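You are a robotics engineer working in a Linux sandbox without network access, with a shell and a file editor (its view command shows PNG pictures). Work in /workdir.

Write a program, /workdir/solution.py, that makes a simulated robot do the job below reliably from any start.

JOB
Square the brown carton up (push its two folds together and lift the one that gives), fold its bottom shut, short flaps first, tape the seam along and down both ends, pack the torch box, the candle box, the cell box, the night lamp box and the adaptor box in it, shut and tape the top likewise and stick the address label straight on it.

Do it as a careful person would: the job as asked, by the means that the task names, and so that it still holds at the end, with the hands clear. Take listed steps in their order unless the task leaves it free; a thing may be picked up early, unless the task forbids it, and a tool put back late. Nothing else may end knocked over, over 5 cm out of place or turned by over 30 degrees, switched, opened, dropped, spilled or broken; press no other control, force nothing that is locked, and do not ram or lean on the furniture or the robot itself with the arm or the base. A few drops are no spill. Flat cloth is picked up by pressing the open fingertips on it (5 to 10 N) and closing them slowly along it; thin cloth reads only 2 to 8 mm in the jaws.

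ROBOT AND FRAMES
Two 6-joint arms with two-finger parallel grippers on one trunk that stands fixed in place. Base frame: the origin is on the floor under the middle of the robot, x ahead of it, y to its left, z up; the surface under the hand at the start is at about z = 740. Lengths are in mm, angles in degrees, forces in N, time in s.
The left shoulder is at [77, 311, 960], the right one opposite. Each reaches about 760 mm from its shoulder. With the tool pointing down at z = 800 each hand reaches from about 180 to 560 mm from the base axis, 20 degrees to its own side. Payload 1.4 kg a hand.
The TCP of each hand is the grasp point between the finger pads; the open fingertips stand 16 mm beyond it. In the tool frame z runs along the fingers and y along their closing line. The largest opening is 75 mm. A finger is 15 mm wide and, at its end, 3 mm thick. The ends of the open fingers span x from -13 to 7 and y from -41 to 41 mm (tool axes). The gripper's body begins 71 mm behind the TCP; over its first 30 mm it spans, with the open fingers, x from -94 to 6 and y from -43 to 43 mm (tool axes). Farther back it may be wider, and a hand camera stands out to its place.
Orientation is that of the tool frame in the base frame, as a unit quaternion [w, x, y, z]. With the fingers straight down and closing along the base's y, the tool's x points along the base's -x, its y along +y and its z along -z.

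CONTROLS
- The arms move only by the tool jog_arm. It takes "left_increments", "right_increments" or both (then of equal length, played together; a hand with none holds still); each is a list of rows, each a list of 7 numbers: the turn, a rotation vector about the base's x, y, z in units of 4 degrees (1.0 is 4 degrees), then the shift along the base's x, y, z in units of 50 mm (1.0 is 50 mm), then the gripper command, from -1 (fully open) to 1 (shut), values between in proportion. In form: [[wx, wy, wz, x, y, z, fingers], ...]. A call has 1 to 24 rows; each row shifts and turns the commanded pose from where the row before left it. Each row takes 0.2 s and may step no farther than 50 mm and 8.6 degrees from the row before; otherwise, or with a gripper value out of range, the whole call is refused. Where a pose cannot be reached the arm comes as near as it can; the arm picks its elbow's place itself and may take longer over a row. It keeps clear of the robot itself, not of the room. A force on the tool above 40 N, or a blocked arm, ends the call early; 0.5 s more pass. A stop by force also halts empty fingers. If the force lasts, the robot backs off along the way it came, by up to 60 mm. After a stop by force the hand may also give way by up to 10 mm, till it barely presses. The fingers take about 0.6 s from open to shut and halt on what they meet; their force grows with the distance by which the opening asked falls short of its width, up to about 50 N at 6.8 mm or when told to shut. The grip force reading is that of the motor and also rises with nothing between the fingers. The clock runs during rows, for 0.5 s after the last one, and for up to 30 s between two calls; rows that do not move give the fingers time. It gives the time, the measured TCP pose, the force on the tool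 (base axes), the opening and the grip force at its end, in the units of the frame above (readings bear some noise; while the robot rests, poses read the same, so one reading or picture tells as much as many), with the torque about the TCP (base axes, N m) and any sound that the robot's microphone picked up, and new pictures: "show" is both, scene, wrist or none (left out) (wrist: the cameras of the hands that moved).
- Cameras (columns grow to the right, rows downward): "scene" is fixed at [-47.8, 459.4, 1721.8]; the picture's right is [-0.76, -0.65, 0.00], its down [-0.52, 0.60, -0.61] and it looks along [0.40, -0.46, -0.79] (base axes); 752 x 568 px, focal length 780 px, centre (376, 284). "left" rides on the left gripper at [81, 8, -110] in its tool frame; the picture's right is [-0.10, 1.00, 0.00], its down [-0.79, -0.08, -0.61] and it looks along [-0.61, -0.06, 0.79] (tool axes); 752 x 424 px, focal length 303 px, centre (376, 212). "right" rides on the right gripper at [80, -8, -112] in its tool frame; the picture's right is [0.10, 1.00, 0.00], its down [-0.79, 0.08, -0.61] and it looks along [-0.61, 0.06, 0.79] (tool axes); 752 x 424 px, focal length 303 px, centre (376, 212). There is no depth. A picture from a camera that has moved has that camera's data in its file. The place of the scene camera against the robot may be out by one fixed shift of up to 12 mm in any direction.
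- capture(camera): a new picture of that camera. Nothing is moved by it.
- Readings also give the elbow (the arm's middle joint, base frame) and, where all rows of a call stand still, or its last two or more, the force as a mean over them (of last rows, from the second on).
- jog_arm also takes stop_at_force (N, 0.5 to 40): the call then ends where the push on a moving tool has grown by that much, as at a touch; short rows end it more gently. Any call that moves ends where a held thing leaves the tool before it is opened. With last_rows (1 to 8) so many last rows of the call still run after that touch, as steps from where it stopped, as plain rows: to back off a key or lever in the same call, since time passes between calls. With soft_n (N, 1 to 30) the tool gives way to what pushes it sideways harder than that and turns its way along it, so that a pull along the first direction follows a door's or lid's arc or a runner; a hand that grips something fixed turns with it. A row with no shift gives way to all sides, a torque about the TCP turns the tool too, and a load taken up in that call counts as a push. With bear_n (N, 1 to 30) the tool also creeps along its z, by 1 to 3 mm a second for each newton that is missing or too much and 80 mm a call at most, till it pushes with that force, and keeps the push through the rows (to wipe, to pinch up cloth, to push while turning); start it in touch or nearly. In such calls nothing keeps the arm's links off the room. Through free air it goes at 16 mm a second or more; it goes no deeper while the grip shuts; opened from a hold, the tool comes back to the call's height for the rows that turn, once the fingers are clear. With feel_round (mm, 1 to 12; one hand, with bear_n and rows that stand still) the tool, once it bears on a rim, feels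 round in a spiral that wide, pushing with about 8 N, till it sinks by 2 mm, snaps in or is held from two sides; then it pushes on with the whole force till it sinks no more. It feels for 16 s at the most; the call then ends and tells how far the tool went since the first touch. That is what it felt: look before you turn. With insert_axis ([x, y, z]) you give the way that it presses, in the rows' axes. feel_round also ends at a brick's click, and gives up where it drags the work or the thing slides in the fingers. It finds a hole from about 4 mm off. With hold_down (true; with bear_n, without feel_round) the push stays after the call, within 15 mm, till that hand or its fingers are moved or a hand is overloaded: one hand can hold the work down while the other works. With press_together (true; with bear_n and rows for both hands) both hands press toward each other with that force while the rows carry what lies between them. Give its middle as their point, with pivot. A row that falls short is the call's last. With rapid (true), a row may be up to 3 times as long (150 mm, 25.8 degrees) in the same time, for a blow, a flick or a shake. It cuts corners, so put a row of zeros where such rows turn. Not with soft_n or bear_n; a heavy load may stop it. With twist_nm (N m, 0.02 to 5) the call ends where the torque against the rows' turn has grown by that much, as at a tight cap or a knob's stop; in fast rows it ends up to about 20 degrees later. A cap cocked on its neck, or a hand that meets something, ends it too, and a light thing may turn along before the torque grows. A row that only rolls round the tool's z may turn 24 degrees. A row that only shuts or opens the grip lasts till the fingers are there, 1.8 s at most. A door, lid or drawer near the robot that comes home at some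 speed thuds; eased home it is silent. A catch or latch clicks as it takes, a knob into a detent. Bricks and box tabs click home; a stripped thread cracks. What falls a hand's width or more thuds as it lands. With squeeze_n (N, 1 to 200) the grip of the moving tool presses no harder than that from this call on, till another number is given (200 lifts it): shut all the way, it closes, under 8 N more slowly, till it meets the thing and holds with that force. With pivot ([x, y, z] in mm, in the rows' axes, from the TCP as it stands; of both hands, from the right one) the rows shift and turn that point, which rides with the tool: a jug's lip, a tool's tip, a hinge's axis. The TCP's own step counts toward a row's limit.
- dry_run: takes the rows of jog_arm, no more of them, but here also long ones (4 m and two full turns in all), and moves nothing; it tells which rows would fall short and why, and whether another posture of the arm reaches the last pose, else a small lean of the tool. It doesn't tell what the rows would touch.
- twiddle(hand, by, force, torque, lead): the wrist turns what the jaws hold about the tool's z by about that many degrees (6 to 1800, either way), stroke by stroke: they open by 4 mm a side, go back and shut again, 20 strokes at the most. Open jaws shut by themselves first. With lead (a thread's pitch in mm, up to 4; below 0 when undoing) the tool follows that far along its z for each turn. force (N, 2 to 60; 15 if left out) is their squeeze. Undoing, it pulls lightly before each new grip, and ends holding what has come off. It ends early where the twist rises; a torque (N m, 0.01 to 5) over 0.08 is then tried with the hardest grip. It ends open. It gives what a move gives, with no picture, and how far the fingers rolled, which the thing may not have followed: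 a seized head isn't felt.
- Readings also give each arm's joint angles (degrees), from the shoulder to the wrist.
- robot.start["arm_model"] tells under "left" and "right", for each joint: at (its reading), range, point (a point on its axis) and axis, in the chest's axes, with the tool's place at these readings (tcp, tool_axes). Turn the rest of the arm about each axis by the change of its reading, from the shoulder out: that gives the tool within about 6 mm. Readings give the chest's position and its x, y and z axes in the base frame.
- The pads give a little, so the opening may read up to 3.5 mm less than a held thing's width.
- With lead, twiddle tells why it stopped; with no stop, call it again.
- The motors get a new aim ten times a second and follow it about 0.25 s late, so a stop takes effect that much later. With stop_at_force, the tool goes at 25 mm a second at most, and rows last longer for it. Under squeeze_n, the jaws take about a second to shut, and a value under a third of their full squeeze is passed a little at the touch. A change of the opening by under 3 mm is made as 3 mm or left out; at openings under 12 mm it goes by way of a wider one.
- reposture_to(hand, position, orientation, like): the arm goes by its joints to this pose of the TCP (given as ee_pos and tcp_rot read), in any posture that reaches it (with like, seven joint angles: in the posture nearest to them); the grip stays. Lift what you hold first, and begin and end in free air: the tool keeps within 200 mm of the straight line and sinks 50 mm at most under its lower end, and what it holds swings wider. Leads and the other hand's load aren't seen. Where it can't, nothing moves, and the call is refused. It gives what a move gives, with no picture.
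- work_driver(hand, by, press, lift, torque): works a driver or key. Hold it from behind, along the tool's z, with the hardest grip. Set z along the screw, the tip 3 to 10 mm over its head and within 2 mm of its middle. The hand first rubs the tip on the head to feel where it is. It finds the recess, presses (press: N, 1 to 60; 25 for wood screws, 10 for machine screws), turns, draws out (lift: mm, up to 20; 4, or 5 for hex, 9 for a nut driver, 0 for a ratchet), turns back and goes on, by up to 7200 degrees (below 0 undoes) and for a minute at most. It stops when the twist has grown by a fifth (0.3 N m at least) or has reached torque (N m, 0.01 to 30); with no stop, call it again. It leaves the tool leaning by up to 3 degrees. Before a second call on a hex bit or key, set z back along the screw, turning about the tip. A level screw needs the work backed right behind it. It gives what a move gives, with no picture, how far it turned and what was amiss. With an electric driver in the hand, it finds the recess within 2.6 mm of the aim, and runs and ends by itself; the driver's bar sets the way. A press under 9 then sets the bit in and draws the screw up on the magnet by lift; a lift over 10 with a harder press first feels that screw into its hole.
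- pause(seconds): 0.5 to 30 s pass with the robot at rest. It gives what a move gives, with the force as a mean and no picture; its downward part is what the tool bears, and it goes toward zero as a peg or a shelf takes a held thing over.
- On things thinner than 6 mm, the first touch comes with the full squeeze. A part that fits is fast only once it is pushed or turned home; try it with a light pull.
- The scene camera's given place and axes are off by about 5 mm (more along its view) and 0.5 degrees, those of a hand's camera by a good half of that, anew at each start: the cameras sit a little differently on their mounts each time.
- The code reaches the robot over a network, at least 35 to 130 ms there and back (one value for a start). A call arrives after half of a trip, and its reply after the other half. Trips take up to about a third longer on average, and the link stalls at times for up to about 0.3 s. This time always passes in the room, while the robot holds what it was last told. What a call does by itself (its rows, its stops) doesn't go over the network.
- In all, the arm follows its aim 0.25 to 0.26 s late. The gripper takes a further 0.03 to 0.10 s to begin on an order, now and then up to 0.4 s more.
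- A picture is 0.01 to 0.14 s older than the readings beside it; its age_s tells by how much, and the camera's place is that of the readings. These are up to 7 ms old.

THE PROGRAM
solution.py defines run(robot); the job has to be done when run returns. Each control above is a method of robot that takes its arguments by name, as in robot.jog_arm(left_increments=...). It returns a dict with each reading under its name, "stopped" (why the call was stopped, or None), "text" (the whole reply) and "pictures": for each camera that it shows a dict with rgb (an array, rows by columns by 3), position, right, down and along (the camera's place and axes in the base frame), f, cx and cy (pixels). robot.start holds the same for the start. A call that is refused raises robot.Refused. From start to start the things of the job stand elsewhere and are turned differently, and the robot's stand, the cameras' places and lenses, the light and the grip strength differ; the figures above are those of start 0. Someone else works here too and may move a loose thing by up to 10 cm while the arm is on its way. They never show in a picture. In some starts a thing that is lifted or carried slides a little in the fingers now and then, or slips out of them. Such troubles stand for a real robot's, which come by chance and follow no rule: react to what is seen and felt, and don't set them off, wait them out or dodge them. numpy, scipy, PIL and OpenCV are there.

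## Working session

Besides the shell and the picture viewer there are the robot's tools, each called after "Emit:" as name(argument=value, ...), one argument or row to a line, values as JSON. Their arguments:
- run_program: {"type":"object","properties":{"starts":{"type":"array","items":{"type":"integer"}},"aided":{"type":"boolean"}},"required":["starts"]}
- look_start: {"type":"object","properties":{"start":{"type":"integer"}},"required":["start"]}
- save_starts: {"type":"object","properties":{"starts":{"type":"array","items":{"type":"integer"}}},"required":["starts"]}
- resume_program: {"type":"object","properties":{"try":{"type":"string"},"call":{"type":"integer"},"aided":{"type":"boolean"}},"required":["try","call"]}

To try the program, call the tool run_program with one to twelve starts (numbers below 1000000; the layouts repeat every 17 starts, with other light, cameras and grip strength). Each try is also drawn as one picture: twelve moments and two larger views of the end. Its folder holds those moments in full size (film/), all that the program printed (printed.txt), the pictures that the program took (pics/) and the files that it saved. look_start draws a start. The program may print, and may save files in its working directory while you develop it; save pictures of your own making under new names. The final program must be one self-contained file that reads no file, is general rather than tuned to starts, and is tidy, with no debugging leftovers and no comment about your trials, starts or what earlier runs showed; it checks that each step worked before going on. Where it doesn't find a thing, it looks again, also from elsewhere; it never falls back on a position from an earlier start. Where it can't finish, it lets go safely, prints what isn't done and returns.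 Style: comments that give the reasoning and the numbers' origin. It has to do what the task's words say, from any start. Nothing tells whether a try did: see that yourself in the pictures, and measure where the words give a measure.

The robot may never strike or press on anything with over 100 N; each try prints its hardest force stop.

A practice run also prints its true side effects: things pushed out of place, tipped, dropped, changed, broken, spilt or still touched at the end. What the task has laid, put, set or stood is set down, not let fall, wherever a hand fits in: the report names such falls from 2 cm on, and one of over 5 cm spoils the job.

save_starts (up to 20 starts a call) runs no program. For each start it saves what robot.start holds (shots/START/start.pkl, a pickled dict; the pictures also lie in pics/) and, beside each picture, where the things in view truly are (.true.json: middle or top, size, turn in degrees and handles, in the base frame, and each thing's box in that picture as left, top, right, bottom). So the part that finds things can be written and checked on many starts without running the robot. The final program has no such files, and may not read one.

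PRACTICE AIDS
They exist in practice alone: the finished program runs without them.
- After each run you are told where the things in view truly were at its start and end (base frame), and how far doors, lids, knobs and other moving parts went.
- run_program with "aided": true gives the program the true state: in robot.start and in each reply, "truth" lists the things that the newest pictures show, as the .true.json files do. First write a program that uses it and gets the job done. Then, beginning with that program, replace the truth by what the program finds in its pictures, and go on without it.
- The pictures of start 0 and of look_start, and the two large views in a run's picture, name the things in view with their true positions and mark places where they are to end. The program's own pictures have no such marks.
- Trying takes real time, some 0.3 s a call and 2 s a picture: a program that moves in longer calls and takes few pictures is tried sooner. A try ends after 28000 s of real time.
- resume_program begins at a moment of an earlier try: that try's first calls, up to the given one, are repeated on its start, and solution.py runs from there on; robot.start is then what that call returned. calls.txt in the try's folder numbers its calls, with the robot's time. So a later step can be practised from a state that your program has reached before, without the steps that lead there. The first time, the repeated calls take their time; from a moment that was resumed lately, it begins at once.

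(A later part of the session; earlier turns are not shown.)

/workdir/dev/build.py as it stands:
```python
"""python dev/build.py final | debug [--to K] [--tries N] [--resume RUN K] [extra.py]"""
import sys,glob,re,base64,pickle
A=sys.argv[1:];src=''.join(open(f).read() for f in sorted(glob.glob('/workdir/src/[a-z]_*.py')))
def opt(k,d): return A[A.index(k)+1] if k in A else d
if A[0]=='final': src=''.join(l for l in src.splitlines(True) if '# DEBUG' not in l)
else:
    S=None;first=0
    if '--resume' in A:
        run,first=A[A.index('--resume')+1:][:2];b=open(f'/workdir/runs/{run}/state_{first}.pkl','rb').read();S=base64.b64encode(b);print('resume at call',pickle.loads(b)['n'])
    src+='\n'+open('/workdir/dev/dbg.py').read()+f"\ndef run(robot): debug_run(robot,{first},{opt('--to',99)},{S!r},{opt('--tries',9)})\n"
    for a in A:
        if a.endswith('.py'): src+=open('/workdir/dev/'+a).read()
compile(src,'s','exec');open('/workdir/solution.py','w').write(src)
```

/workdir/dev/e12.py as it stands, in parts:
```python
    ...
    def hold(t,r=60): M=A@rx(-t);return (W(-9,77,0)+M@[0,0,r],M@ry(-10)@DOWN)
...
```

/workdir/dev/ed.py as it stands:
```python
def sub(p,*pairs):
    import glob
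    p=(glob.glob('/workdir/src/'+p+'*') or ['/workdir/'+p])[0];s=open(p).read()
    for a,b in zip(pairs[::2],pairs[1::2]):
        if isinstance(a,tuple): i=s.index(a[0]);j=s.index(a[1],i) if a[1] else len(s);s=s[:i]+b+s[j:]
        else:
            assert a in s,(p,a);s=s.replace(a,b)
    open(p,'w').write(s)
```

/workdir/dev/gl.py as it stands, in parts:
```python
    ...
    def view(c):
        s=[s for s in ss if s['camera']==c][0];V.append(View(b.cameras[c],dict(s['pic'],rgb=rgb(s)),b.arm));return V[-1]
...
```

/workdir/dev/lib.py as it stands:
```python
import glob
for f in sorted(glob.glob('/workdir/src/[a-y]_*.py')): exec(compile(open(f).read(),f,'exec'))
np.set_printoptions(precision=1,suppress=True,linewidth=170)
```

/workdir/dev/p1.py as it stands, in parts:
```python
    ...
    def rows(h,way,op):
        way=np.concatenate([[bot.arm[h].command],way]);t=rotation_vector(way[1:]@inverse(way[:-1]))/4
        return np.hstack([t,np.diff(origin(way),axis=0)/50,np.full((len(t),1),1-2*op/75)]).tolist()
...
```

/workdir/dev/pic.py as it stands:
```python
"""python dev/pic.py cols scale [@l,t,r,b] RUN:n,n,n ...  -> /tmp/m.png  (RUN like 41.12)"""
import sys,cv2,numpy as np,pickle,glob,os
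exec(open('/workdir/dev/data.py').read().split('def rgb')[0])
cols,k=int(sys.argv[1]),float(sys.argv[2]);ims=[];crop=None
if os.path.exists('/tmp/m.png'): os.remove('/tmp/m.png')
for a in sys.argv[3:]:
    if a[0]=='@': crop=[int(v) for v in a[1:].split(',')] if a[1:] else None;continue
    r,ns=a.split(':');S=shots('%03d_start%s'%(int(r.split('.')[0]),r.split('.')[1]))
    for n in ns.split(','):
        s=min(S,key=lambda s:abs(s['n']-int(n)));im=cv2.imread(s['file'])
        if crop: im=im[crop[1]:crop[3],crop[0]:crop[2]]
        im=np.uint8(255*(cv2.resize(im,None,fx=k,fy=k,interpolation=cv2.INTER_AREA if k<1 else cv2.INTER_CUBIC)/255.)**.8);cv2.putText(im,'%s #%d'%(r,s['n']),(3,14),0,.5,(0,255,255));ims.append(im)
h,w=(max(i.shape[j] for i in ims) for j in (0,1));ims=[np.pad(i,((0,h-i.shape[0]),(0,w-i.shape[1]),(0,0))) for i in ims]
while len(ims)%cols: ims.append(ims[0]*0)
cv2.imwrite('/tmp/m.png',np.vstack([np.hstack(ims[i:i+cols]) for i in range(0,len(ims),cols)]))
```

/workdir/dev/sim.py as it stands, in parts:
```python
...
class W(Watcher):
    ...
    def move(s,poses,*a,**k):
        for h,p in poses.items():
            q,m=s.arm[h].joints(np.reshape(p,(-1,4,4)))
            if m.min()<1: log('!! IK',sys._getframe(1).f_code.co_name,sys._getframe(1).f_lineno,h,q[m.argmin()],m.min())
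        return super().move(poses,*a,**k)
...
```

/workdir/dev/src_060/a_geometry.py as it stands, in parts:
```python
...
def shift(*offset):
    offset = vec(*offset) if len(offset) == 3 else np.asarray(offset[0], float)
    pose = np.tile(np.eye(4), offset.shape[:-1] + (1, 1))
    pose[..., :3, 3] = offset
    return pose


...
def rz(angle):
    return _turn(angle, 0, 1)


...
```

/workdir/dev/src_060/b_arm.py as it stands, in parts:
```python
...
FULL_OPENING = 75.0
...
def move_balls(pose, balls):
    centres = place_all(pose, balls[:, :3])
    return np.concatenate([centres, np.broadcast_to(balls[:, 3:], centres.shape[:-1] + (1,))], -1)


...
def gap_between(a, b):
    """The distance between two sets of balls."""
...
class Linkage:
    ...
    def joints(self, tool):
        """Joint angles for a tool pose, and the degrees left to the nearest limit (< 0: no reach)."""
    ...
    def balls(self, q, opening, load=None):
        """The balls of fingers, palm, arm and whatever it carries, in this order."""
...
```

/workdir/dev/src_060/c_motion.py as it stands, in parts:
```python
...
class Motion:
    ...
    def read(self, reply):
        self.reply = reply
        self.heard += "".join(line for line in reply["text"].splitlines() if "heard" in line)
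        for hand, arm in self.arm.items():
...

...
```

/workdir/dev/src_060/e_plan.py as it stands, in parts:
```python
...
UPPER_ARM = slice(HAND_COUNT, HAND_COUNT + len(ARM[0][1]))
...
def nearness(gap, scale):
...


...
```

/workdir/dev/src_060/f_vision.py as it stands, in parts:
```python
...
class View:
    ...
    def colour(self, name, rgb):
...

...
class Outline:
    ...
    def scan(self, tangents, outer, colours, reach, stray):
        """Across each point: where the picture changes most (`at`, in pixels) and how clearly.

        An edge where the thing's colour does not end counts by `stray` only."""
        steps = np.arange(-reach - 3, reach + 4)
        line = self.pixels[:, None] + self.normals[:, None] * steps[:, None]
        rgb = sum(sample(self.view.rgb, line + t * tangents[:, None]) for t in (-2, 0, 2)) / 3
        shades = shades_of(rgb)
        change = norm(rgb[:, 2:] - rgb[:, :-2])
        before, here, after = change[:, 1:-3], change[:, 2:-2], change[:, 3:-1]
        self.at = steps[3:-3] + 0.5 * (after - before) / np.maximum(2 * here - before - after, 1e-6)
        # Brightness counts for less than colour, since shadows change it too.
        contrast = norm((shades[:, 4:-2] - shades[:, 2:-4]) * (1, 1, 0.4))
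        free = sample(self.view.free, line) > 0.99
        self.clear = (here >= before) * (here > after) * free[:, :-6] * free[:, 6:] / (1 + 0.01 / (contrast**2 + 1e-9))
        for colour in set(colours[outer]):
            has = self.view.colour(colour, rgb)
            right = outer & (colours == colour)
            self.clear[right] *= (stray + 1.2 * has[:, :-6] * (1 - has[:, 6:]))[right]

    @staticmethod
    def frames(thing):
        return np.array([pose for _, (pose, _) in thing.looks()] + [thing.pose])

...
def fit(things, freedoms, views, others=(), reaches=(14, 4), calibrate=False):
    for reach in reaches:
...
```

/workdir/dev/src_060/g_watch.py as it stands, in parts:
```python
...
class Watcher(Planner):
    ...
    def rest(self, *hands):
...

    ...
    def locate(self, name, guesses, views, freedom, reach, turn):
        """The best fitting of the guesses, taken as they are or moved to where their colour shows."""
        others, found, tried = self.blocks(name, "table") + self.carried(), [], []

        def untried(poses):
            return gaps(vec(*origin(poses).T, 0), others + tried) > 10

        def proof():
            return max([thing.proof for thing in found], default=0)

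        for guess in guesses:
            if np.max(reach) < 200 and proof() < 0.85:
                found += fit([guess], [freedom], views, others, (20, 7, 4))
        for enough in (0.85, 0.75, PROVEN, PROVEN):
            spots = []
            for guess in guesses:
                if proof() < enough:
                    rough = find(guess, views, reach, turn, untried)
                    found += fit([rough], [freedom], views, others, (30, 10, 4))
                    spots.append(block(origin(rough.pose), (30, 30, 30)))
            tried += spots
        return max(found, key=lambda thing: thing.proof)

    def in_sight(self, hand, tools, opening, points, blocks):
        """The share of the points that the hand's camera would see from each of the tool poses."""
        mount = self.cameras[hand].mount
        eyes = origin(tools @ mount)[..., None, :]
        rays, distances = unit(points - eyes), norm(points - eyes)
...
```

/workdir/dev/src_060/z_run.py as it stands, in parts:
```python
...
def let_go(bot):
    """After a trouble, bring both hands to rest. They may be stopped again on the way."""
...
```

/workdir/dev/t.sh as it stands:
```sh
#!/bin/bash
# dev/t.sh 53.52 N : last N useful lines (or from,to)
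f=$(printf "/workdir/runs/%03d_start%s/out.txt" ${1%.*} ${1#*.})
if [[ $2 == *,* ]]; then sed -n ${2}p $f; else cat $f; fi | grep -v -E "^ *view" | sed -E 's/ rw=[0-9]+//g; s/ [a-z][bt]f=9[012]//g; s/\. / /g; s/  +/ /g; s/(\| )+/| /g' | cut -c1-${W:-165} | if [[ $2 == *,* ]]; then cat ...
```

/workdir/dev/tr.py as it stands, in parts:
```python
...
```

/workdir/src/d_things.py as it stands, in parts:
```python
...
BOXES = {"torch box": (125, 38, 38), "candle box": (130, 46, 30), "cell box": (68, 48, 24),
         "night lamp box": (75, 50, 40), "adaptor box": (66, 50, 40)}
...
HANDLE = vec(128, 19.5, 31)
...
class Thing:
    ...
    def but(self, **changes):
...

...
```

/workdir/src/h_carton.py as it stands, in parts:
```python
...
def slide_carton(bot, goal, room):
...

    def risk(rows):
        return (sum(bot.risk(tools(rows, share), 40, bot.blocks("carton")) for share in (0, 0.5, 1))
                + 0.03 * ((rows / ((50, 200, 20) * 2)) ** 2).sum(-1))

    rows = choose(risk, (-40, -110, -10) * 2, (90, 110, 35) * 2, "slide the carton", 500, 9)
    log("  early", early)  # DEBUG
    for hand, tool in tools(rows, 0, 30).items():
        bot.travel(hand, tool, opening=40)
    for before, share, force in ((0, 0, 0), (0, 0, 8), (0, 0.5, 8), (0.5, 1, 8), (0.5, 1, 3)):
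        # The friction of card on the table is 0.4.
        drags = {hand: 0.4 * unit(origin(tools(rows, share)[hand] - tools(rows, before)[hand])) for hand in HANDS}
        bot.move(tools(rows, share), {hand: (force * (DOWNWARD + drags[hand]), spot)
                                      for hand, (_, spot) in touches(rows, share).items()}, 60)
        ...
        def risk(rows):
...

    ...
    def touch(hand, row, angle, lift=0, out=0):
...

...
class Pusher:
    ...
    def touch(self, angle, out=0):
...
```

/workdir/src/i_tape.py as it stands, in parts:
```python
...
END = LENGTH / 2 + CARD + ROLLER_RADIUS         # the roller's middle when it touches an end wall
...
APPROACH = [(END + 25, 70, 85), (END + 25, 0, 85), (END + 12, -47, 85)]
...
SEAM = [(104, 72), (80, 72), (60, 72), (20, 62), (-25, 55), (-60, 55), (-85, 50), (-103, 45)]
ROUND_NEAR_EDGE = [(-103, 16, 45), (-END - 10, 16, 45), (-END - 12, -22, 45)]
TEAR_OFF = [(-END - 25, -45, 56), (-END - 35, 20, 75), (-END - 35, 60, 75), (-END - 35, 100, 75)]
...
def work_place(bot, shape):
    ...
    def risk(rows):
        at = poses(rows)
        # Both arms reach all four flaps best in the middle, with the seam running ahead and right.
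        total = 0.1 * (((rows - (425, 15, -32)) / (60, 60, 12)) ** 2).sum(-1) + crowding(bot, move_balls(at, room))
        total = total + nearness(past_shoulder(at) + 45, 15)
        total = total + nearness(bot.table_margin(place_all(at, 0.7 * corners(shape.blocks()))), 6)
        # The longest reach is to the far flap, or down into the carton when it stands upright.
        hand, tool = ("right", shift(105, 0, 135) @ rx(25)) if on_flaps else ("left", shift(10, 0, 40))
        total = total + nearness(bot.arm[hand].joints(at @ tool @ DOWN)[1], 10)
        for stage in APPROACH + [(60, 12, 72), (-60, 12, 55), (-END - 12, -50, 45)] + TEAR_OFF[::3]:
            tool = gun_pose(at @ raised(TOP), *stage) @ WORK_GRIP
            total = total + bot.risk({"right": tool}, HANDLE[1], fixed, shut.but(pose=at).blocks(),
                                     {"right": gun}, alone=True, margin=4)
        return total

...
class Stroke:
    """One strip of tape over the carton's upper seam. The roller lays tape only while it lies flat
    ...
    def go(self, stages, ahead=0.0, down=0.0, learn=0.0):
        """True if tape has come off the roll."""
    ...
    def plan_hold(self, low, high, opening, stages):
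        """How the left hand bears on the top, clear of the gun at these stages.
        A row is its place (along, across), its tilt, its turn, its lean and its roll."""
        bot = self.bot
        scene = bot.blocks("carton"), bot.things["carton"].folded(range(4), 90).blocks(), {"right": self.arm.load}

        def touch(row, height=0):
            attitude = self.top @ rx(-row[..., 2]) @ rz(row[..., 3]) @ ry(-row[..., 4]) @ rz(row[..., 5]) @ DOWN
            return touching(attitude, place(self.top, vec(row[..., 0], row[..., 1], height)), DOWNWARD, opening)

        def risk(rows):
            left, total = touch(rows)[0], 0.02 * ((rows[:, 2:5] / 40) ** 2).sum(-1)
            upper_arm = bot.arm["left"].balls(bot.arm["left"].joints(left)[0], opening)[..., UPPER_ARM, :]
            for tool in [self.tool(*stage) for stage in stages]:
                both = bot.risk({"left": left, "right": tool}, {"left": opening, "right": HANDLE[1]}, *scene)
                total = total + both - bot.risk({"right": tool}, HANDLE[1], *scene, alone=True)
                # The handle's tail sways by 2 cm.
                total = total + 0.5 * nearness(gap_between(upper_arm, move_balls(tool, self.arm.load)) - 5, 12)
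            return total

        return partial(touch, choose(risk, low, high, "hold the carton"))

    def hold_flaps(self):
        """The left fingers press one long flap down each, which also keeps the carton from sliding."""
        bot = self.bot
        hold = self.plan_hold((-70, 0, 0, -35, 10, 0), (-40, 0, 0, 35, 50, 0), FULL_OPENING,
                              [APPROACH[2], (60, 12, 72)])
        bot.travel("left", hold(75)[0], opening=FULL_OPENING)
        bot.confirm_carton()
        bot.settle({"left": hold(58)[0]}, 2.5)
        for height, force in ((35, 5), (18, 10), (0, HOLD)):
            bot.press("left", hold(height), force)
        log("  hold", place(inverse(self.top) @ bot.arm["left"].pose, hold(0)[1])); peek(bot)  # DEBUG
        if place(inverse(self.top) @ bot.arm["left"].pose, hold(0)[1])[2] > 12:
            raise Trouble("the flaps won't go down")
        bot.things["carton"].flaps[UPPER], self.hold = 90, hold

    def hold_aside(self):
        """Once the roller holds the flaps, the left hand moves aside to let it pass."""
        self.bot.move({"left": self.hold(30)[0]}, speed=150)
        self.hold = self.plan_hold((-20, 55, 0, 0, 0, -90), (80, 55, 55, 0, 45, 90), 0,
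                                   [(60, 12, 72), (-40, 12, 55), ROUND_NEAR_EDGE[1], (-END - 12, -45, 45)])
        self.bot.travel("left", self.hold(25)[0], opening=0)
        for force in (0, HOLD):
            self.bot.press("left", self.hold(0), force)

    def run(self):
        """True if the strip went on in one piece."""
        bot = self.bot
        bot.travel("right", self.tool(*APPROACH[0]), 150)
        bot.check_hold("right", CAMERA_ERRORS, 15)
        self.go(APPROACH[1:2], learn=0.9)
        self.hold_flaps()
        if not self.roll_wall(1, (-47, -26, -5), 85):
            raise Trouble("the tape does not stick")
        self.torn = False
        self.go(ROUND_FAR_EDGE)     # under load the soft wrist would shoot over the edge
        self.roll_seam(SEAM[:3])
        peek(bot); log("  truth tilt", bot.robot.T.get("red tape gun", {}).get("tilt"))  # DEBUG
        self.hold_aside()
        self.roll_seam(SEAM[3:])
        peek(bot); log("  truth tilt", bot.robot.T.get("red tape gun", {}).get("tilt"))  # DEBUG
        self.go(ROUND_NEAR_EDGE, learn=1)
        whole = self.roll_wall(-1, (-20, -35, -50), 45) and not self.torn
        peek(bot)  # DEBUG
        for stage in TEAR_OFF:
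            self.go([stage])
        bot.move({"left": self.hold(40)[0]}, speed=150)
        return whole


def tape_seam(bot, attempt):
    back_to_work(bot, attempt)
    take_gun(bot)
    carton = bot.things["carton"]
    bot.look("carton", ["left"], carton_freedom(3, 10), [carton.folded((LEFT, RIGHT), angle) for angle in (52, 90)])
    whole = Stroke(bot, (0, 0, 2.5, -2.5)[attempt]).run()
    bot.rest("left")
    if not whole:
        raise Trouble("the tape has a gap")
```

```bash
cd /workdir; cat dev/gl.py; grep -n '"black"' src/*.py | cut -c1-140; cat > /tmp/reg.sh <<'E'
export OMP_NUM_THREADS=1 OPENBLAS_NUM_THREADS=1
for s in 72 73 79 68 69; do python dev/gl.py 60.$s "torch box" ; done
E
bash /tmp/reg.sh > /tmp/reg0.txt 2>&1; cat /tmp/reg0.txt | cut -c1-120
```

```text
"""replay glances: python dev/gl.py 47.5:307,310 ... (draws /tmp/m.png) | 47.5 [name-part] (all, no drawing; prints only bad ones)"""
import sys
exec(open('/workdir/dev/lib.py').read());exec(open('/workdir/dev/dbg.py').read().split('\n#--')[0]);exec(open('/workdir/dev/data.py').read())
LINES=[];log=lambda *a:LINES.append(' '.join(str(round(float(x),1) if isinstance(x,(float,np.floating)) else x) for x in a))
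def runname(a): r,s=a.split('.');return '%03d_start%s'%(int(r),s)
def glances(run):
    f=open(f'/workdir/runs/{run}/glances.pkl','rb');o=[]
    try:
        while 1: o.append(pickle.load(f))
    except EOFError: return o
def replay_bot(run,g,S):
    n,name,cams,st=g[:4];ss=[S[n+1+i] for i in range(len(cams))]
    r=FR(ss[0]['last']);b=Watcher(r);restore(b,st);r.T=truths([s for k,s in S.items() if k<=n+len(cams)]);r.n=n+len(cams);V=[]
    def view(c):
        s=[s for s in ss if s['camera']==c][0];V.append(View(b.cameras[c],dict(s['pic'],rgb=rgb(s)),b.arm));return V[-1]
    b.view=view;return b,V,ss
def unpack(v):
    if isinstance(v,tuple) and v and v[0]=='thing':
        o=object.__new__(globals()[v[1]]);vars(o).update(v[2]);return o
    return [unpack(x) for x in v] if isinstance(v,list) else v
if __name__=='__main__':
  ims=[];parts=[a for a in sys.argv[1:] if not a[0].isdigit()]
  for a in [a for a in sys.argv[1:] if a[0].isdigit()]:
    run=runname(a.split(':')[0]);S={s['n']:s for s in shots(run)};want=[int(k) for k in a.split(':')[1].split(',')] if ':' in a else None;P=[]
    for g in glances(run):
        n,name,cams=g[:3]
        if want and n+len(cams) not in want or parts and not any(p in name for p in parts): continue
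        b,V,ss=replay_bot(run,g,S);args=unpack(g[4]) if len(g)>4 else [carton_freedom(6,15)]*(name=='carton')
        got=[];_j=judge;judge=lambda b,n,t:(got.append(t),_j(b,n,t));ok=b.glance(name,cams,*args);judge=_j;P.append(got[-1].proof)
        if want or not ok or P[-1]<.78: print(a.split(':')[0],ok,' '.join(LINES[-1].split())[:170])
        if want:
            fit([got[-1]],[args[0] if args else SLIDES],V,b.blocks(name,'table'),(4,));k=1 if name in('carton',) else 2 if name=='gun' else 2.2
            draw(V,ss,'/tmp/g.png',len(V),k,(400,330));im=cv2.imread('/tmp/g.png');ims+=[i for i in np.split(im,im.shape[1]//400,1) if i.any()]
    if not want: print(a,len(P),np.round(np.percentile(P,(0,10,50)),2).tolist() if P else '')
  if ims: sheet(ims,4)
src/d_things.py:11:BOX_COLOURS = dict(zip(BOXES, ("black", "white", "orange", "blue", "green")))
src/d_things.py:77:        super().__init__(pose, [body], [(colour, shown)], [("yellow" if colour == "black" else colour, shown)])
src/d_things.py:120:    return Thing(pose, [label, body], [("white", label), ("black", body)])
src/f_vision.py:22:    "black": lambda u, v, w: above(-w, 0.6, 0.35),
60.72 False see #443 torch box 0.69 [349. 355. 759.] -45.8 err [7. 6. 0.] 3.8 tilt 0
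60.72 3 [0.69, 0.72, 0.81]
60.73 True see #365 torch box 0.71 [409. 405. 759.] -3.0 err [1. 8. 0.] 5.1 tilt 0
60.73 True see #382 torch box 0.70 [505. 404. 759.] -0.6 err [66. 6. 0.] 8.5 tilt 0
60.73 True see #397 torch box 0.78 [440. 408. 759.] -0.9 err [ 0. 10. 0.] 8.2 tilt 0
60.73 True see #400 torch box 0.75 [444. 406. 759.] -4.4 err [4. 7. 0.] 4.7 tilt 0
60.73 True see #414 torch box 0.76 [468. 409. 759.] -2.1 err [-1. 11. 0.] 8.1 tilt 0
60.73 True see #417 torch box 0.71 [469. 405. 759.] -5.6 err [0. 7. 0.] 4.5 tilt 0
60.73 11 [0.7, 0.71, 0.78]
60.79 2 [0.8, 0.81, 0.84]
60.68 0 
60.69 0 
```

```bash
cd /workdir; python - <<'E'
exec(open('/workdir/dev/ed.py').read())
sub('f_','''            self.clear[right] *= (stray + 1.2 * has[:, :-6] * (1 - has[:, 6:]))[right]
''','''            self.clear[right] *= (stray + 1.2 * has[:, :-6] * (1 - has[:, 6:]))[right]
            if colour == "black":   # its yellow print shows better than its edges, but lies within them
                beyond = np.maximum.accumulate(self.view.colour("yellow", rgb)[:, ::-1], 1)[:, ::-1]
                self.clear[right] *= 1 - beyond[right, 6:]
''')
sub('g_','''                found += fit([guess], [freedom], views, others, (20, 7, 4))
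''','''                found += [fit([guess], [freedom], views, others, reaches)[0] for reaches in ((7, 4), (20, 7, 4))]
''')
E
bash /tmp/reg.sh 2>&1 | cut -c1-120;  python dev/gl.py 60.73:362,365,382 60.72:443 | tail -5
```

```text
60.72 True see #443 torch box 0.76 [346. 352. 759.] -50.2 err [3. 3. 0.] -0.6 tilt 0
60.72 3 [0.76, 0.77, 0.81]
60.73 True see #365 torch box 0.73 [409. 404. 759.] -3.4 err [1. 8. 0.] 4.7 tilt 0
60.73 True see #379 torch box 0.75 [439. 406. 759.] -5.1 err [-1. 8. 0.] 4.1 tilt 0
60.73 True see #382 torch box 0.76 [441. 401. 759.] -9.0 err [2. 3. 0.] 0.1 tilt 0
60.73 True see #400 torch box 0.75 [440. 405. 759.] -3.6 err [1. 7. 0.] 5.6 tilt 0
60.73 11 [0.73, 0.75, 0.82]
60.79 2 [0.8, 0.81, 0.84]
60.68 0 
60.69 0 
60.73 True see #362 torch box 0.90 [408. 400. 759.] -8.4 err [0. 3. 0.] -0.3 tilt 0
60.73 True see #365 torch box 0.73 [409. 404. 759.] -3.4 err [1. 8. 0.] 4.7 tilt 0
60.73 True see #382 torch box 0.76 [441. 401. 759.] -9.0 err [2. 3. 0.] 0.1 tilt 0
60.72 True see #443 torch box 0.76 [346. 352. 759.] -50.2 err [3. 3. 0.] -0.6 tilt 0
```

View /tmp/m.png

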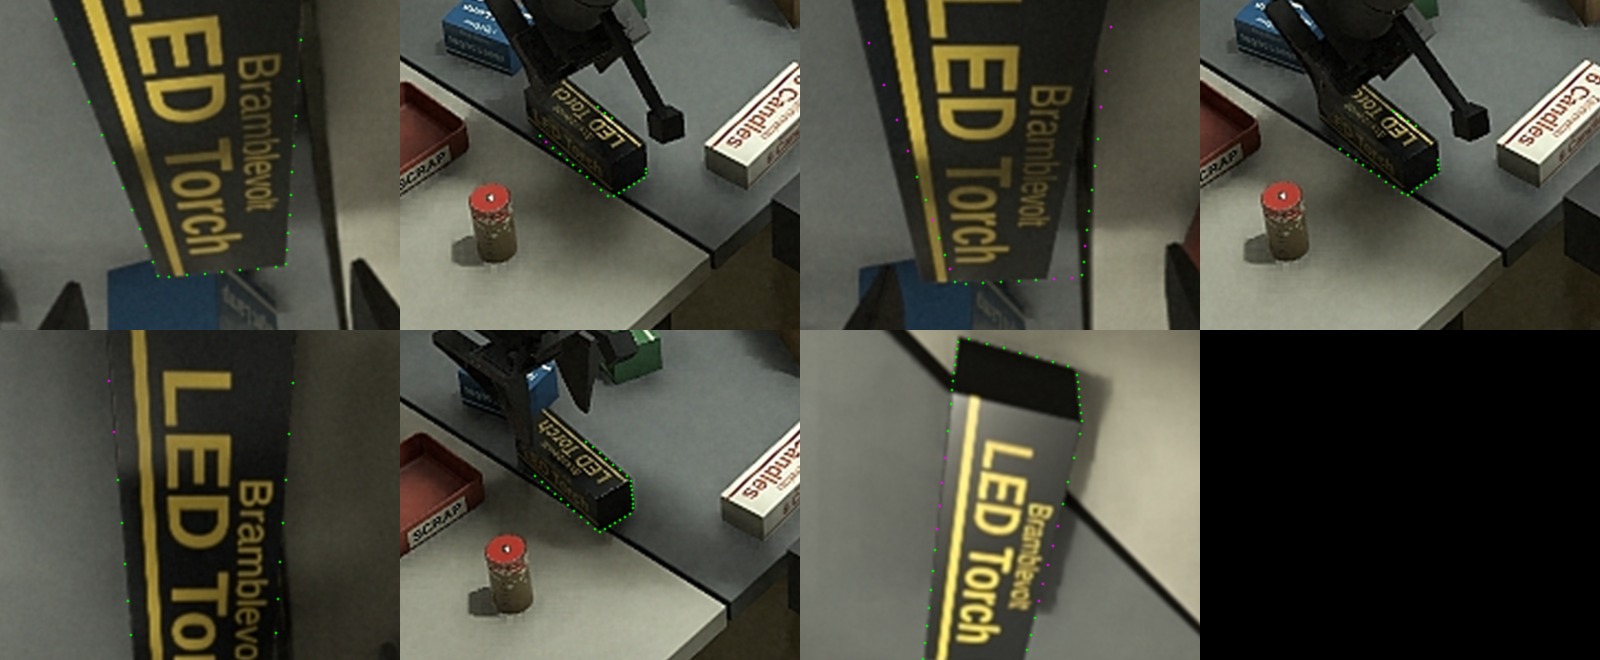

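```bash
cd /workdir; python - <<'E'
exec(open('/workdir/dev/ed.py').read())
sub('g_','''            tried += spots
        return max(found, key=lambda thing: thing.proof)
''','''            tried += spots
        best = max(found, key=lambda thing: thing.proof)
        if name in BOXES and best.proof < 0.85:     # a shadow or the table's edge may run beside it
            for aside, turned in ((-7, -5), (-7, 5), (7, -5), (7, 5)):
                found += fit([best.but(pose=best.pose @ shift(0, aside, 0) @ rz(turned))], [freedom], views, others, (7, 4))
        return max(found, key=lambda thing: thing.proof)
''')
E
bash /tmp/reg.sh 2>&1 | cut -c1-120; export OMP_NUM_THREADS=1 OPENBLAS_NUM_THREADS=1; (for s in 72 73 79; do python dev/gl.py 60.$s candle cell lamp adaptor; done) 2>&1 | cut -c1-120
```

```text
60.72 True see #443 torch box 0.76 [346. 352. 759.] -50.2 err [3. 3. 0.] -0.6 tilt 0
60.72 3 [0.76, 0.77, 0.81]
60.73 True see #382 torch box 0.76 [441. 401. 759.] -9.0 err [2. 3. 0.] 0.1 tilt 0
60.73 11 [0.76, 0.82, 0.88]
60.79 2 [0.85, 0.86, 0.87]
60.68 0 
60.69 0 
60.72 18 [0.84, 0.87, 0.9]
60.73 11 [0.82, 0.87, 0.92]
60.79 15 [0.81, 0.85, 0.9]
```

```bash
cd /workdir; cat dev/cj.py; python dev/tr.py 60.72 746 750 right | cut -c1-250; grep -i "hardest\|force" runs/060_start72/printed.txt | tail -3 | cut -c1-200; python dev/pic.py 2 0.9 60.72:746,752; sed -n 1,60p src/b_arm.py | grep -n "JOINT_\|STRETCH"
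```

```text
"""python dev/cj.py 52.50 from to hand: commanded joints, and command less reading"""
import sys
exec(open('/workdir/dev/lib.py').read());A=sys.argv;__name__='x';exec(open('/workdir/dev/tr.py').read())
np.set_printoptions(precision=1,suppress=True,linewidth=200)
def cmds(run,h):
    L=Linkage(h);C=None
    for n,name,k,l,st in trace(run):
        P=shift(l[h+'_ee_pos']);P[:3,:3]=Rotation.from_quat(np.roll(l[h+'_tcp_rot'],-1)).as_matrix()
        if C is None: C=P
        if name=='reposture_to' and k['hand']==h: C=shift(k['position']);C[:3,:3]=Rotation.from_quat(np.roll(k['orientation'],-1)).as_matrix()
        for r in k.get(h+'_increments',[]): o=origin(C)+np.array(r[3:6])*50;C=twist(np.r_[0,0,0,np.array(r[:3])*4])@C;C[:3,3]=o
        yield n,k,l,st,C,P,L
if len(A)>4:
  for n,k,l,st,C,P,L in cmds(A[1],A[4]):
    if int(A[2])<=n<=int(A[3]): print(n,L.joints(C)[0],L.joints(C)[0]-L.joints(P)[0],origin(C-P))
747 go R 5 d -25 16 45 @ 218 193 1005 F -1 -2 -6 w 21.7
748 go R 9 d 47 -24 88 @ 266 173 1088 F -1 1 -8 w 21.7
749 go R 4 d 1 -4 41 @ 266 172 1091 F -1 0 -2 w 21.7
750 anchor R 0 d  @ 266 172 1091 F -1 0 -2 w 21.7
10:JOINT_LOW = vec(-148, -88, 20, -88, 2, -118)
11:JOINT_HIGH = vec(173, 118, 165, 88, 178, 118)
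```

View /tmp/m.png

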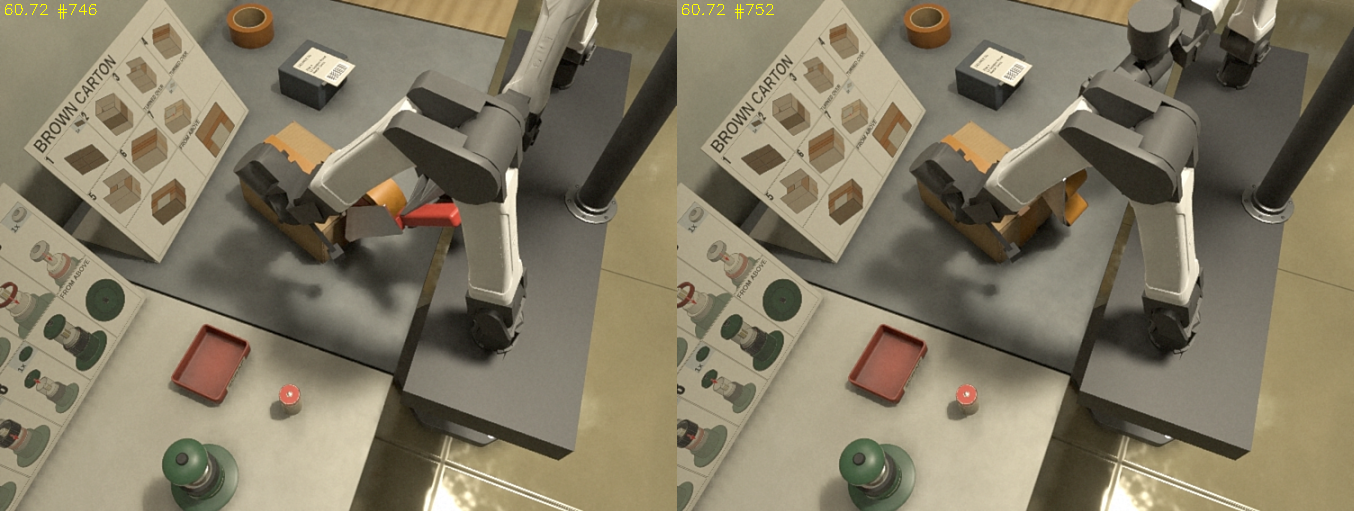

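```bash
cd /workdir; python - <<'E'
exec(open('/workdir/dev/ed.py').read())
sub('i_',('        def risk(rows):\n            left, total = touch(rows)[0]','        return partial(touch, choose'),
'''        def risk(rows):
            total = 0.02 * ((rows[:, 2:5] / 40) ** 2).sum(-1)
            for stage, height in [(stage, 0) for stage in stages] + [(CHANGE_OVER, 30)]:
                left, tool = touch(rows, height)[0], self.tool(*stage)
                upper_arm = bot.arm["left"].balls(bot.arm["left"].joints(left)[0], opening)[..., UPPER_ARM, :]
                both = bot.risk({"left": left, "right": tool}, {"left": opening, "right": HANDLE[1]}, *scene)
                total = total + both - bot.risk({"right": tool}, HANDLE[1], *scene, alone=True)
                # The handle's tail sways by 2 cm.
                total = total + 0.5 * nearness(gap_between(upper_arm, move_balls(tool, self.arm.load)) - 5, 12)
            return total

''',
'''ROUND_NEAR_EDGE = [''','''CHANGE_OVER = (60, 12, 72)      # here the left hand makes way for the gun
ROUND_NEAR_EDGE = [''',
'''(-40, 0, 0, 35, 50, 0), FULL_OPENING,
                              [APPROACH[2], (60, 12, 72)])''','''(-40, 0, 0, 35, 50, 0), FULL_OPENING, [APPROACH[2], CHANGE_OVER])''',
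'''[(60, 12, 72), (-40, 12, 55), ROUND_NEAR_EDGE[1], (-END - 12, -45, 45)])''','''[CHANGE_OVER, (-40, 12, 55), ROUND_NEAR_EDGE[1], (-END - 12, -45, 45), TEAR_OFF[-1]])''',
'APPROACH + [(60, 12, 72), (-60','APPROACH + [CHANGE_OVER, (-60',
'''        for stage in TEAR_OFF:
            self.go([stage])
        bot.move({"left": self.hold(40)[0]}, speed=150)
        return whole
''','''        try:
            for stage in TEAR_OFF:
                self.go([stage])
            bot.move({"left": self.hold(40)[0]}, speed=150)
            bot.rest("left")
        except Trouble:     # the strip is on all the same
            let_go(bot)
        return whole
''',
'''    whole = Stroke(bot, (0, 0, 2.5, -2.5)[attempt]).run()
    bot.rest("left")
    if not whole:
''','''    if not Stroke(bot, (0, 0, 2.5, -2.5)[attempt]).run():
''')
E
export OMP_NUM_THREADS=1 OPENBLAS_NUM_THREADS=1; timeout 500 python dev/sim.py 1,4 | tail -12 | cut -c1-200; grep -h "plan hold\|plan fold" /tmp/sim_1.txt /tmp/sim_4.txt | cut -c1-150; python dev/build.py debug --to 12 --resume 060_start79 11
```

```text
     stand the carton  risk 1.16 (risk10:11 | | | | | | | |) 
     reach the candle box  risk 1.17 (risk10:14 risk8:7 | | | | | risk10:11 | risk10:11) 
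     reach the cell box  risk 1.14 (risk8:11 | | | | | risk10:5 | risk10:8) 
     reach the night lamp box  risk 1.32 (risk8:4 | | | | | finger:2 risk10:13 | risk10:11) 
     reach the adaptor box  risk 1.63 (risk10:3 | | | | | risk10:0 |) 
     stand the carton  risk 0.87 (risk10:11 | | | | | | | |) 
     stand the carton  risk 0.87 (risk10:10 | | | | | | | |) 
     stand the carton  risk 0.88 (risk10:11 | | | | | | | |) 
     stand the carton  risk 0.89 (risk10:10 | | | | | | | |) 
     stand the carton  risk 0.88 (risk10:10 | | | | | | | |) 
     fold the flaps  risk 1.65 (palm:1 | | | | | | risk0.05:0 | | | |) 
     reach the torch box  risk 1.10 (| finger:1 refusal3:2 | | | | |)
  plan fold the flaps [27.9 12.3 -0.5 14.7 13.  52.5 -2.6 10.8 15.2 40.  19.6  0.  41.6 -3. ] risk 1.65
  plan fold the flaps [ 25.7  50.  -28.1 -27.3  -2.  -52.8   3.   28.   50.    9.9 -24.5  18.   62.8  -0. ] risk 0.30
  plan hold the carton [-70.    0.    0.   -3.1  30.8   0. ] risk 0.01
  plan hold the carton [ 4.2 55.  55.   0.  21.5 75.6] risk 0.33
  plan fold the flaps [ 15.1  46.8 -14.5 -22.   -0.1 -12.5 -14.   28.   50.   -2.4  27.6  13.6  27.    8.6] risk 0.13
  plan fold the flaps [ 28.   12.4   0.6   6.1 -24.  -77.2  17.8  17.2  19.   40.   24.7  17.   -1.  -23.2] risk 0.68
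  plan hold the carton [-70.    0.    0.   -3.4  31.6   0. ] risk 0.01
  plan hold the carton [ 7.6 55.  48.4  0.  14.1 90. ] risk 0.08
  plan fold the flaps [28.  13.9 -5.8 13.6 22.4 48.4 -1.  15.9 14.9 40.  18.4  0.3 42.7 -3. ] risk 1.21
  plan fold the flaps [ 27.8  50.  -30.6 -30.3  -0.1 -40.3   0.7  28.   50.  -13.2   4.9  21.1 -10.    0.5] risk 0.29
  plan hold the carton [-70.    0.    0.   -2.8  31.1   0. ] risk 0.01
  plan hold the carton [-20.   55.   32.2   0.   45.  -14.1] risk 0.10
  plan fold the flaps [ 17.   50.  -14.3 -12.8  -0.  -41.2 -12.   28.   50.    5.   22.5  23.1  10.3   9.6] risk 0.13
  plan fold the flaps [ 28.   10.6  -4.1  10.8 -21.8 -83.5  19.2  10.1  21.7  33.6  23.7  13.4   0.9 -21.2] risk 0.43
  plan hold the carton [-70.    0.    0.   -4.7  31.6   0. ] risk 0.01
  plan hold the carton [ 8.  55.  47.1  0.   9.8 90. ] risk 0.05
resume at call 652
```

Emit:
resume_program(
  try="060_start79",
  call=652,
  aided=true,
)

```text
start 79: the program ran to its end; ended at 1155 s after 108 calls; force stops 0; side effects: none; picture: runs/061_start79/film.png
truly, at the start (base frame, mm): brown carton middle [460.0, -15.0, 742.0], turned -90.0 degrees; torch box middle [384.0, 353.0, 759.0], turned 41.0 degrees; brown carton inside top [415.0, -15.0, 818.0], turned -90.0 degrees; candle box middle [386.0, 142.0, 755.0], turned -165.0 degrees; cell box middle [592.0, 301.0, 752.0], turned -104.0 degrees; night lamp box middle [641.0, 46.0, 760.0], turned -143.0 degrees; adaptor box middle [696.0, 241.0, 760.0], turned -77.0 degrees; address label middle [680.0, -260.0, 815.0], turned -90.0 degrees; brown carton back bottom flap middle [371.0, -165.0, 751.0], turned to 0.0 degrees (shut 90.0, open 0.0); brown carton front bottom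 flap middle [371.0, -15.0, 742.0], turned to 0.0 degrees (shut 90.0, open 0.0); brown carton left bottom flap middle [375.0, 20.0, 748.0], turned to 0.0 degrees (shut 90.0, open 0.0); brown carton right bottom flap middle [375.0, -200.0, 744.0], turned to -0.0 degrees (shut 90.0, open 0.0); brown carton back wall middle [460.0, -165.0, 751.0], turned to 178.0 degrees (shut 90.0, open 0.0); brown carton left wall middle [460.0, 20.0, 748.0], turned to 2.0 degrees (shut 90.0, open 0.0); brown carton right wall middle [460.0, -200.0, 744.0], turned to 2.0 degrees (shut 90.0, open 0.0); brown carton back top flap middle [549.0, -165.0, 751.0], turned to 0.0 degrees (shut 90.0, open 0.0)
truly, at the end (base frame, mm): brown carton middle [401.0, -29.0, 792.0], turned 151.0 degrees; torch box middle [452.0, -11.0, 766.0], turned -24.0 degrees; night lamp box middle [461.0, -26.0, 805.0], turned 152.0 degrees; address label middle [680.0, -260.0, 815.0], turned -90.0 degrees; red tape gun middle [367.0, -363.0, 769.0], turned -78.0 degrees; leaking battery middle [425.0, 480.0, 771.0], turned -90.0 degrees; brown carton back top flap middle [457.0, 81.0, 866.0], turned to 53.3 degrees (shut 90.0, open 0.0); brown carton right top flap middle [373.0, 77.0, 837.0], turned to 92.8 degrees (shut 90.0, open 0.0); brown carton right wall middle [339.0, 95.0, 792.0], turned to 87.7 degrees (shut 90.0, open 0.0); lantern hood middle [505.0, 630.0, 874.0], turned -90.0 degrees; brown carton front top flap middle [416.0, -2.0, 866.0], turned to 52.4 degrees (shut 90.0, open 0.0); brown carton back wall middle [472.0, 108.0, 792.0], turned to 92.3 degrees (shut 90.0, open 0.0); lantern globe middle [505.0, 630.0, 834.0], turned -90.0 degrees; reflector middle [505.0, 630.0, 820.0],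 turned -90.0 degrees; lamp unit middle [505.0, 630.0, 821.0], turned -90.0 degrees
truly, parts that move: brown carton back bottom flap turns from 90 (shut) to 0 (open) degrees: 0 at the start, -10.9 to 90.5 on the way, 90 at the end; brown carton front bottom flap turns from 90 (shut) to 0 (open) degrees: 0 at the start, -23.8 to 90.4 on the way, 90 at the end; brown carton left bottom flap turns from 90 (shut) to 0 (open) degrees: 0 at the start, 0 to 147.2 on the way, 89.6 at the end; brown carton right bottom flap turns from 90 (shut) to 0 (open) degrees: -0 at the start, -0.6 to 155.5 on the way, 90.8 at the end; brown carton back wall turns from 90 (shut) to 0 (open) degrees: 178 at the start, 45 to 178 on the way, 92.3 at the end; brown carton left wall turns from 90 (shut) to 0 (open) degrees: 2 at the start, 2 to 102.2 on the way, 87.7 at the end; brown carton right wall turns from 90 (shut) to 0 (open) degrees: 2 at the start, 2 to 135 on the way, 87.7 at the end; brown carton back top flap turns from 90 (shut) to 0 (open) degrees: 0 at the start, -15.7 to 90.5 on the way, 53.3 at the end
```

```bash
cd /workdir; dev/t.sh 61.79 80 | awk '{ if ($1 ~ /^[0-9.]+$/) printf "%s;", $0; else print "\n" $0}' | grep -v '^$' | cut -c1-330
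```

```text
== 11 folding the top call 652 t=1000 cpu=0
 see #657 carton 0.95 [445 40 793.] -30.1 c 91.9 [-2 5 0 -4.] err [0 1 1.] | [401, -29, 792] yaw 151.0 tilt 90 btf=5 ftf=-5 ltf=-2 lw=88
 plan fold the flaps [ 8 50 -18.1 -15.1 -0.1 -57.5 1.2 28 50 -4.2 5 23.5 48.2 -0.8] risk 0.27
 see #663 carton 0.97 [445 41 793.] -30.4 c 91.5 [-2 5 2 -6.] err [-1 2 1.] | [401, -29, 792] yaw 151.0 tilt 90 btf=5 ftf=-5 ltf=-2 lw=88
 #671 [401, -29, 792] yaw 151.0 tilt 90 btf=-16 ftf=-21 ltf=-2 lw=88
 see #679 carton 0.95 [446 40 792.] -30.2 c 92.0 [-2 -4 1 -7.] err [1 1 0.] | [401, -29, 792] yaw 151.0 tilt 90 btf=-4 ftf=-9 ltf=-2 lw=88
 plan fold the flaps [ 25.9 48.8 -17.3 -19.6 -23.7 5.9 -9.9 27.5 50 12.6 15.4 0.2 81.7 13 ] risk 0.23
 plan fold the flaps [ 23 12.4 -4.2 14.1 -17.7 -95.1 22.8 16.7 21.1 40 25.1 10.6 3.1 -23.3] risk 0.39
 see #685 carton 0.94 [445 41 793.] -29.8 c 92.7 [-2 -6 -0 -8.] err [ 2 1 -0.] | [401, -29, 792] yaw 151.0 tilt 90 btf=-4 ftf=-9 ltf=-2 lw=88
 5 l [-3 -0 2.] -0.6 r [-4 0 -5.] -0.8; 12 l [0 0 2.] -0.6 r [-0 -0 -5.] -0.9; 20 l [3 0 1.] -0.0 r [ 4 -1 -3.] -0.1; 30 l [0 0 1.] 0.0 r [ 3 -1 -3.] 0.4; 42 l [ 0 -0 -0.] 0.1 r [ 3 -2 -3.] 1.0;
 #695 [401, -29, 792] yaw 151.0 tilt 90 btf=-4 ftf=-9 ltf=35 lw=88 rtf=42
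 60 l [-2 -1 0.] -0.3 r [-2 -2 -1.] 0.6;
 #697 [401, -29, 792] yaw 151.0 tilt 90 btf=-4 ftf=-9 ltf=59 lw=88 rtf=63
 76 l [ 1 -0 13.] -0.1 r [-12 -6 15.] -1.7; 86 l [1 3 9.] 0.0 r [ 1 -4 11.] -1.5; 96 l [1 4 4.] 0.2 r [ 4 -3 8.] -0.6; 96 l [1 2 4.] 0.3 r [-1 -3 8.] -0.8;
 #702 [401, -29, 792] yaw 151.0 tilt 90 btf=-4 ftf=-9 ltf=96 lw=88 rtf=96
 115 l [-2 2 -1.] -0.1; 132 l [-5 1 -1.] -1.2; 143 l [-0 -0 2.] 0.0; 150.0 l [-6 2 -1.] 0.0; 150.0 l [-6 1 -1.] 0.0;
 #710 [401, -29, 792] yaw 151.0 tilt 90 btf=-4 ftf=-9 ltf=101 lw=88 rtf=153
 plan make way for the flap [-4.7 8.3 -0.2] risk 0.19
 5 l [-2 2 2.] -0.5; 12 l [1 4 1.] -0.4; 20 l [3 6 0.] 0.2; 30 l [5 7 0.] 1.2; 42 l [-1 7 -0.] 1.0;
 #724 [401, -29, 792] yaw 151.0 tilt 90 btf=41 ftf=-9 ltf=101 lw=88 rtf=93
 60 l [-2 7 -1.] 0.5;
 #726 [401, -29, 792] yaw 151.0 tilt 90 btf=62 ftf=-9 ltf=101 lw=88 rtf=93
 76 l [-3 7 4.] -0.0; 86 l [-1 6 3.] -0.2; 86 l [-2 6 3.] -0.5;
 #730 [401, -29, 792] yaw 151.0 tilt 90 btf=88 ftf=-9 ltf=101 lw=88 rtf=93
 5 r [1 0 1.] 0.3; 12 r [-1 0 1.] 0.1; 20 r [ 2 -0 0.] 0.4; 30 r [ 0 -0 -0.] 0.5; 42 r [-0 -0 -1.] 0.4;
 #743 [401, -29, 792] yaw 151.0 tilt 90 ftf=42 lw=88 rtf=94
 60 r [-1 -0 -2.] 0.3;
 #745 [401, -29, 792] yaw 151.0 tilt 90 ftf=60 lw=88 rtf=94
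 76 r [ 0 -2 3.] 0.3; 86 r [-2 -2 0.] 0.0; 89.0 r [-3 -1 -2.] -0.6; 89.0 r [-3 -2 -1.] -1.2;
 #750 [401, -29, 792] yaw 151.0 tilt 90 lw=88 rtf=94
 see #757 carton 0.95 [447 39 791.] -30.4 c 91.5 [86 52 94 50.] err [ 1 0 -1.] | [401, -29, 792] yaw 151.0 tilt 90 btf=53 ftf=52 ltf=89 lw=88 rtf=93
== end call 757 t=1148 cpu=9
 #760 [401, -29, 792] yaw 151.0 tilt 90 btf=53 ftf=52 ltf=89 lw=88 rtf=93
END all done
```

```bash
cd /workdir; python dev/build.py debug && python -m py_compile solution.py && echo ok; df -h /workdir | tail -1; free -m | head -2
```

```text
ok
/dev/vda        252G  3.3G   78G   5% /
               total        used        free      shared  buff/cache   available
Mem:            3984         268        3799          13          81        3715
```

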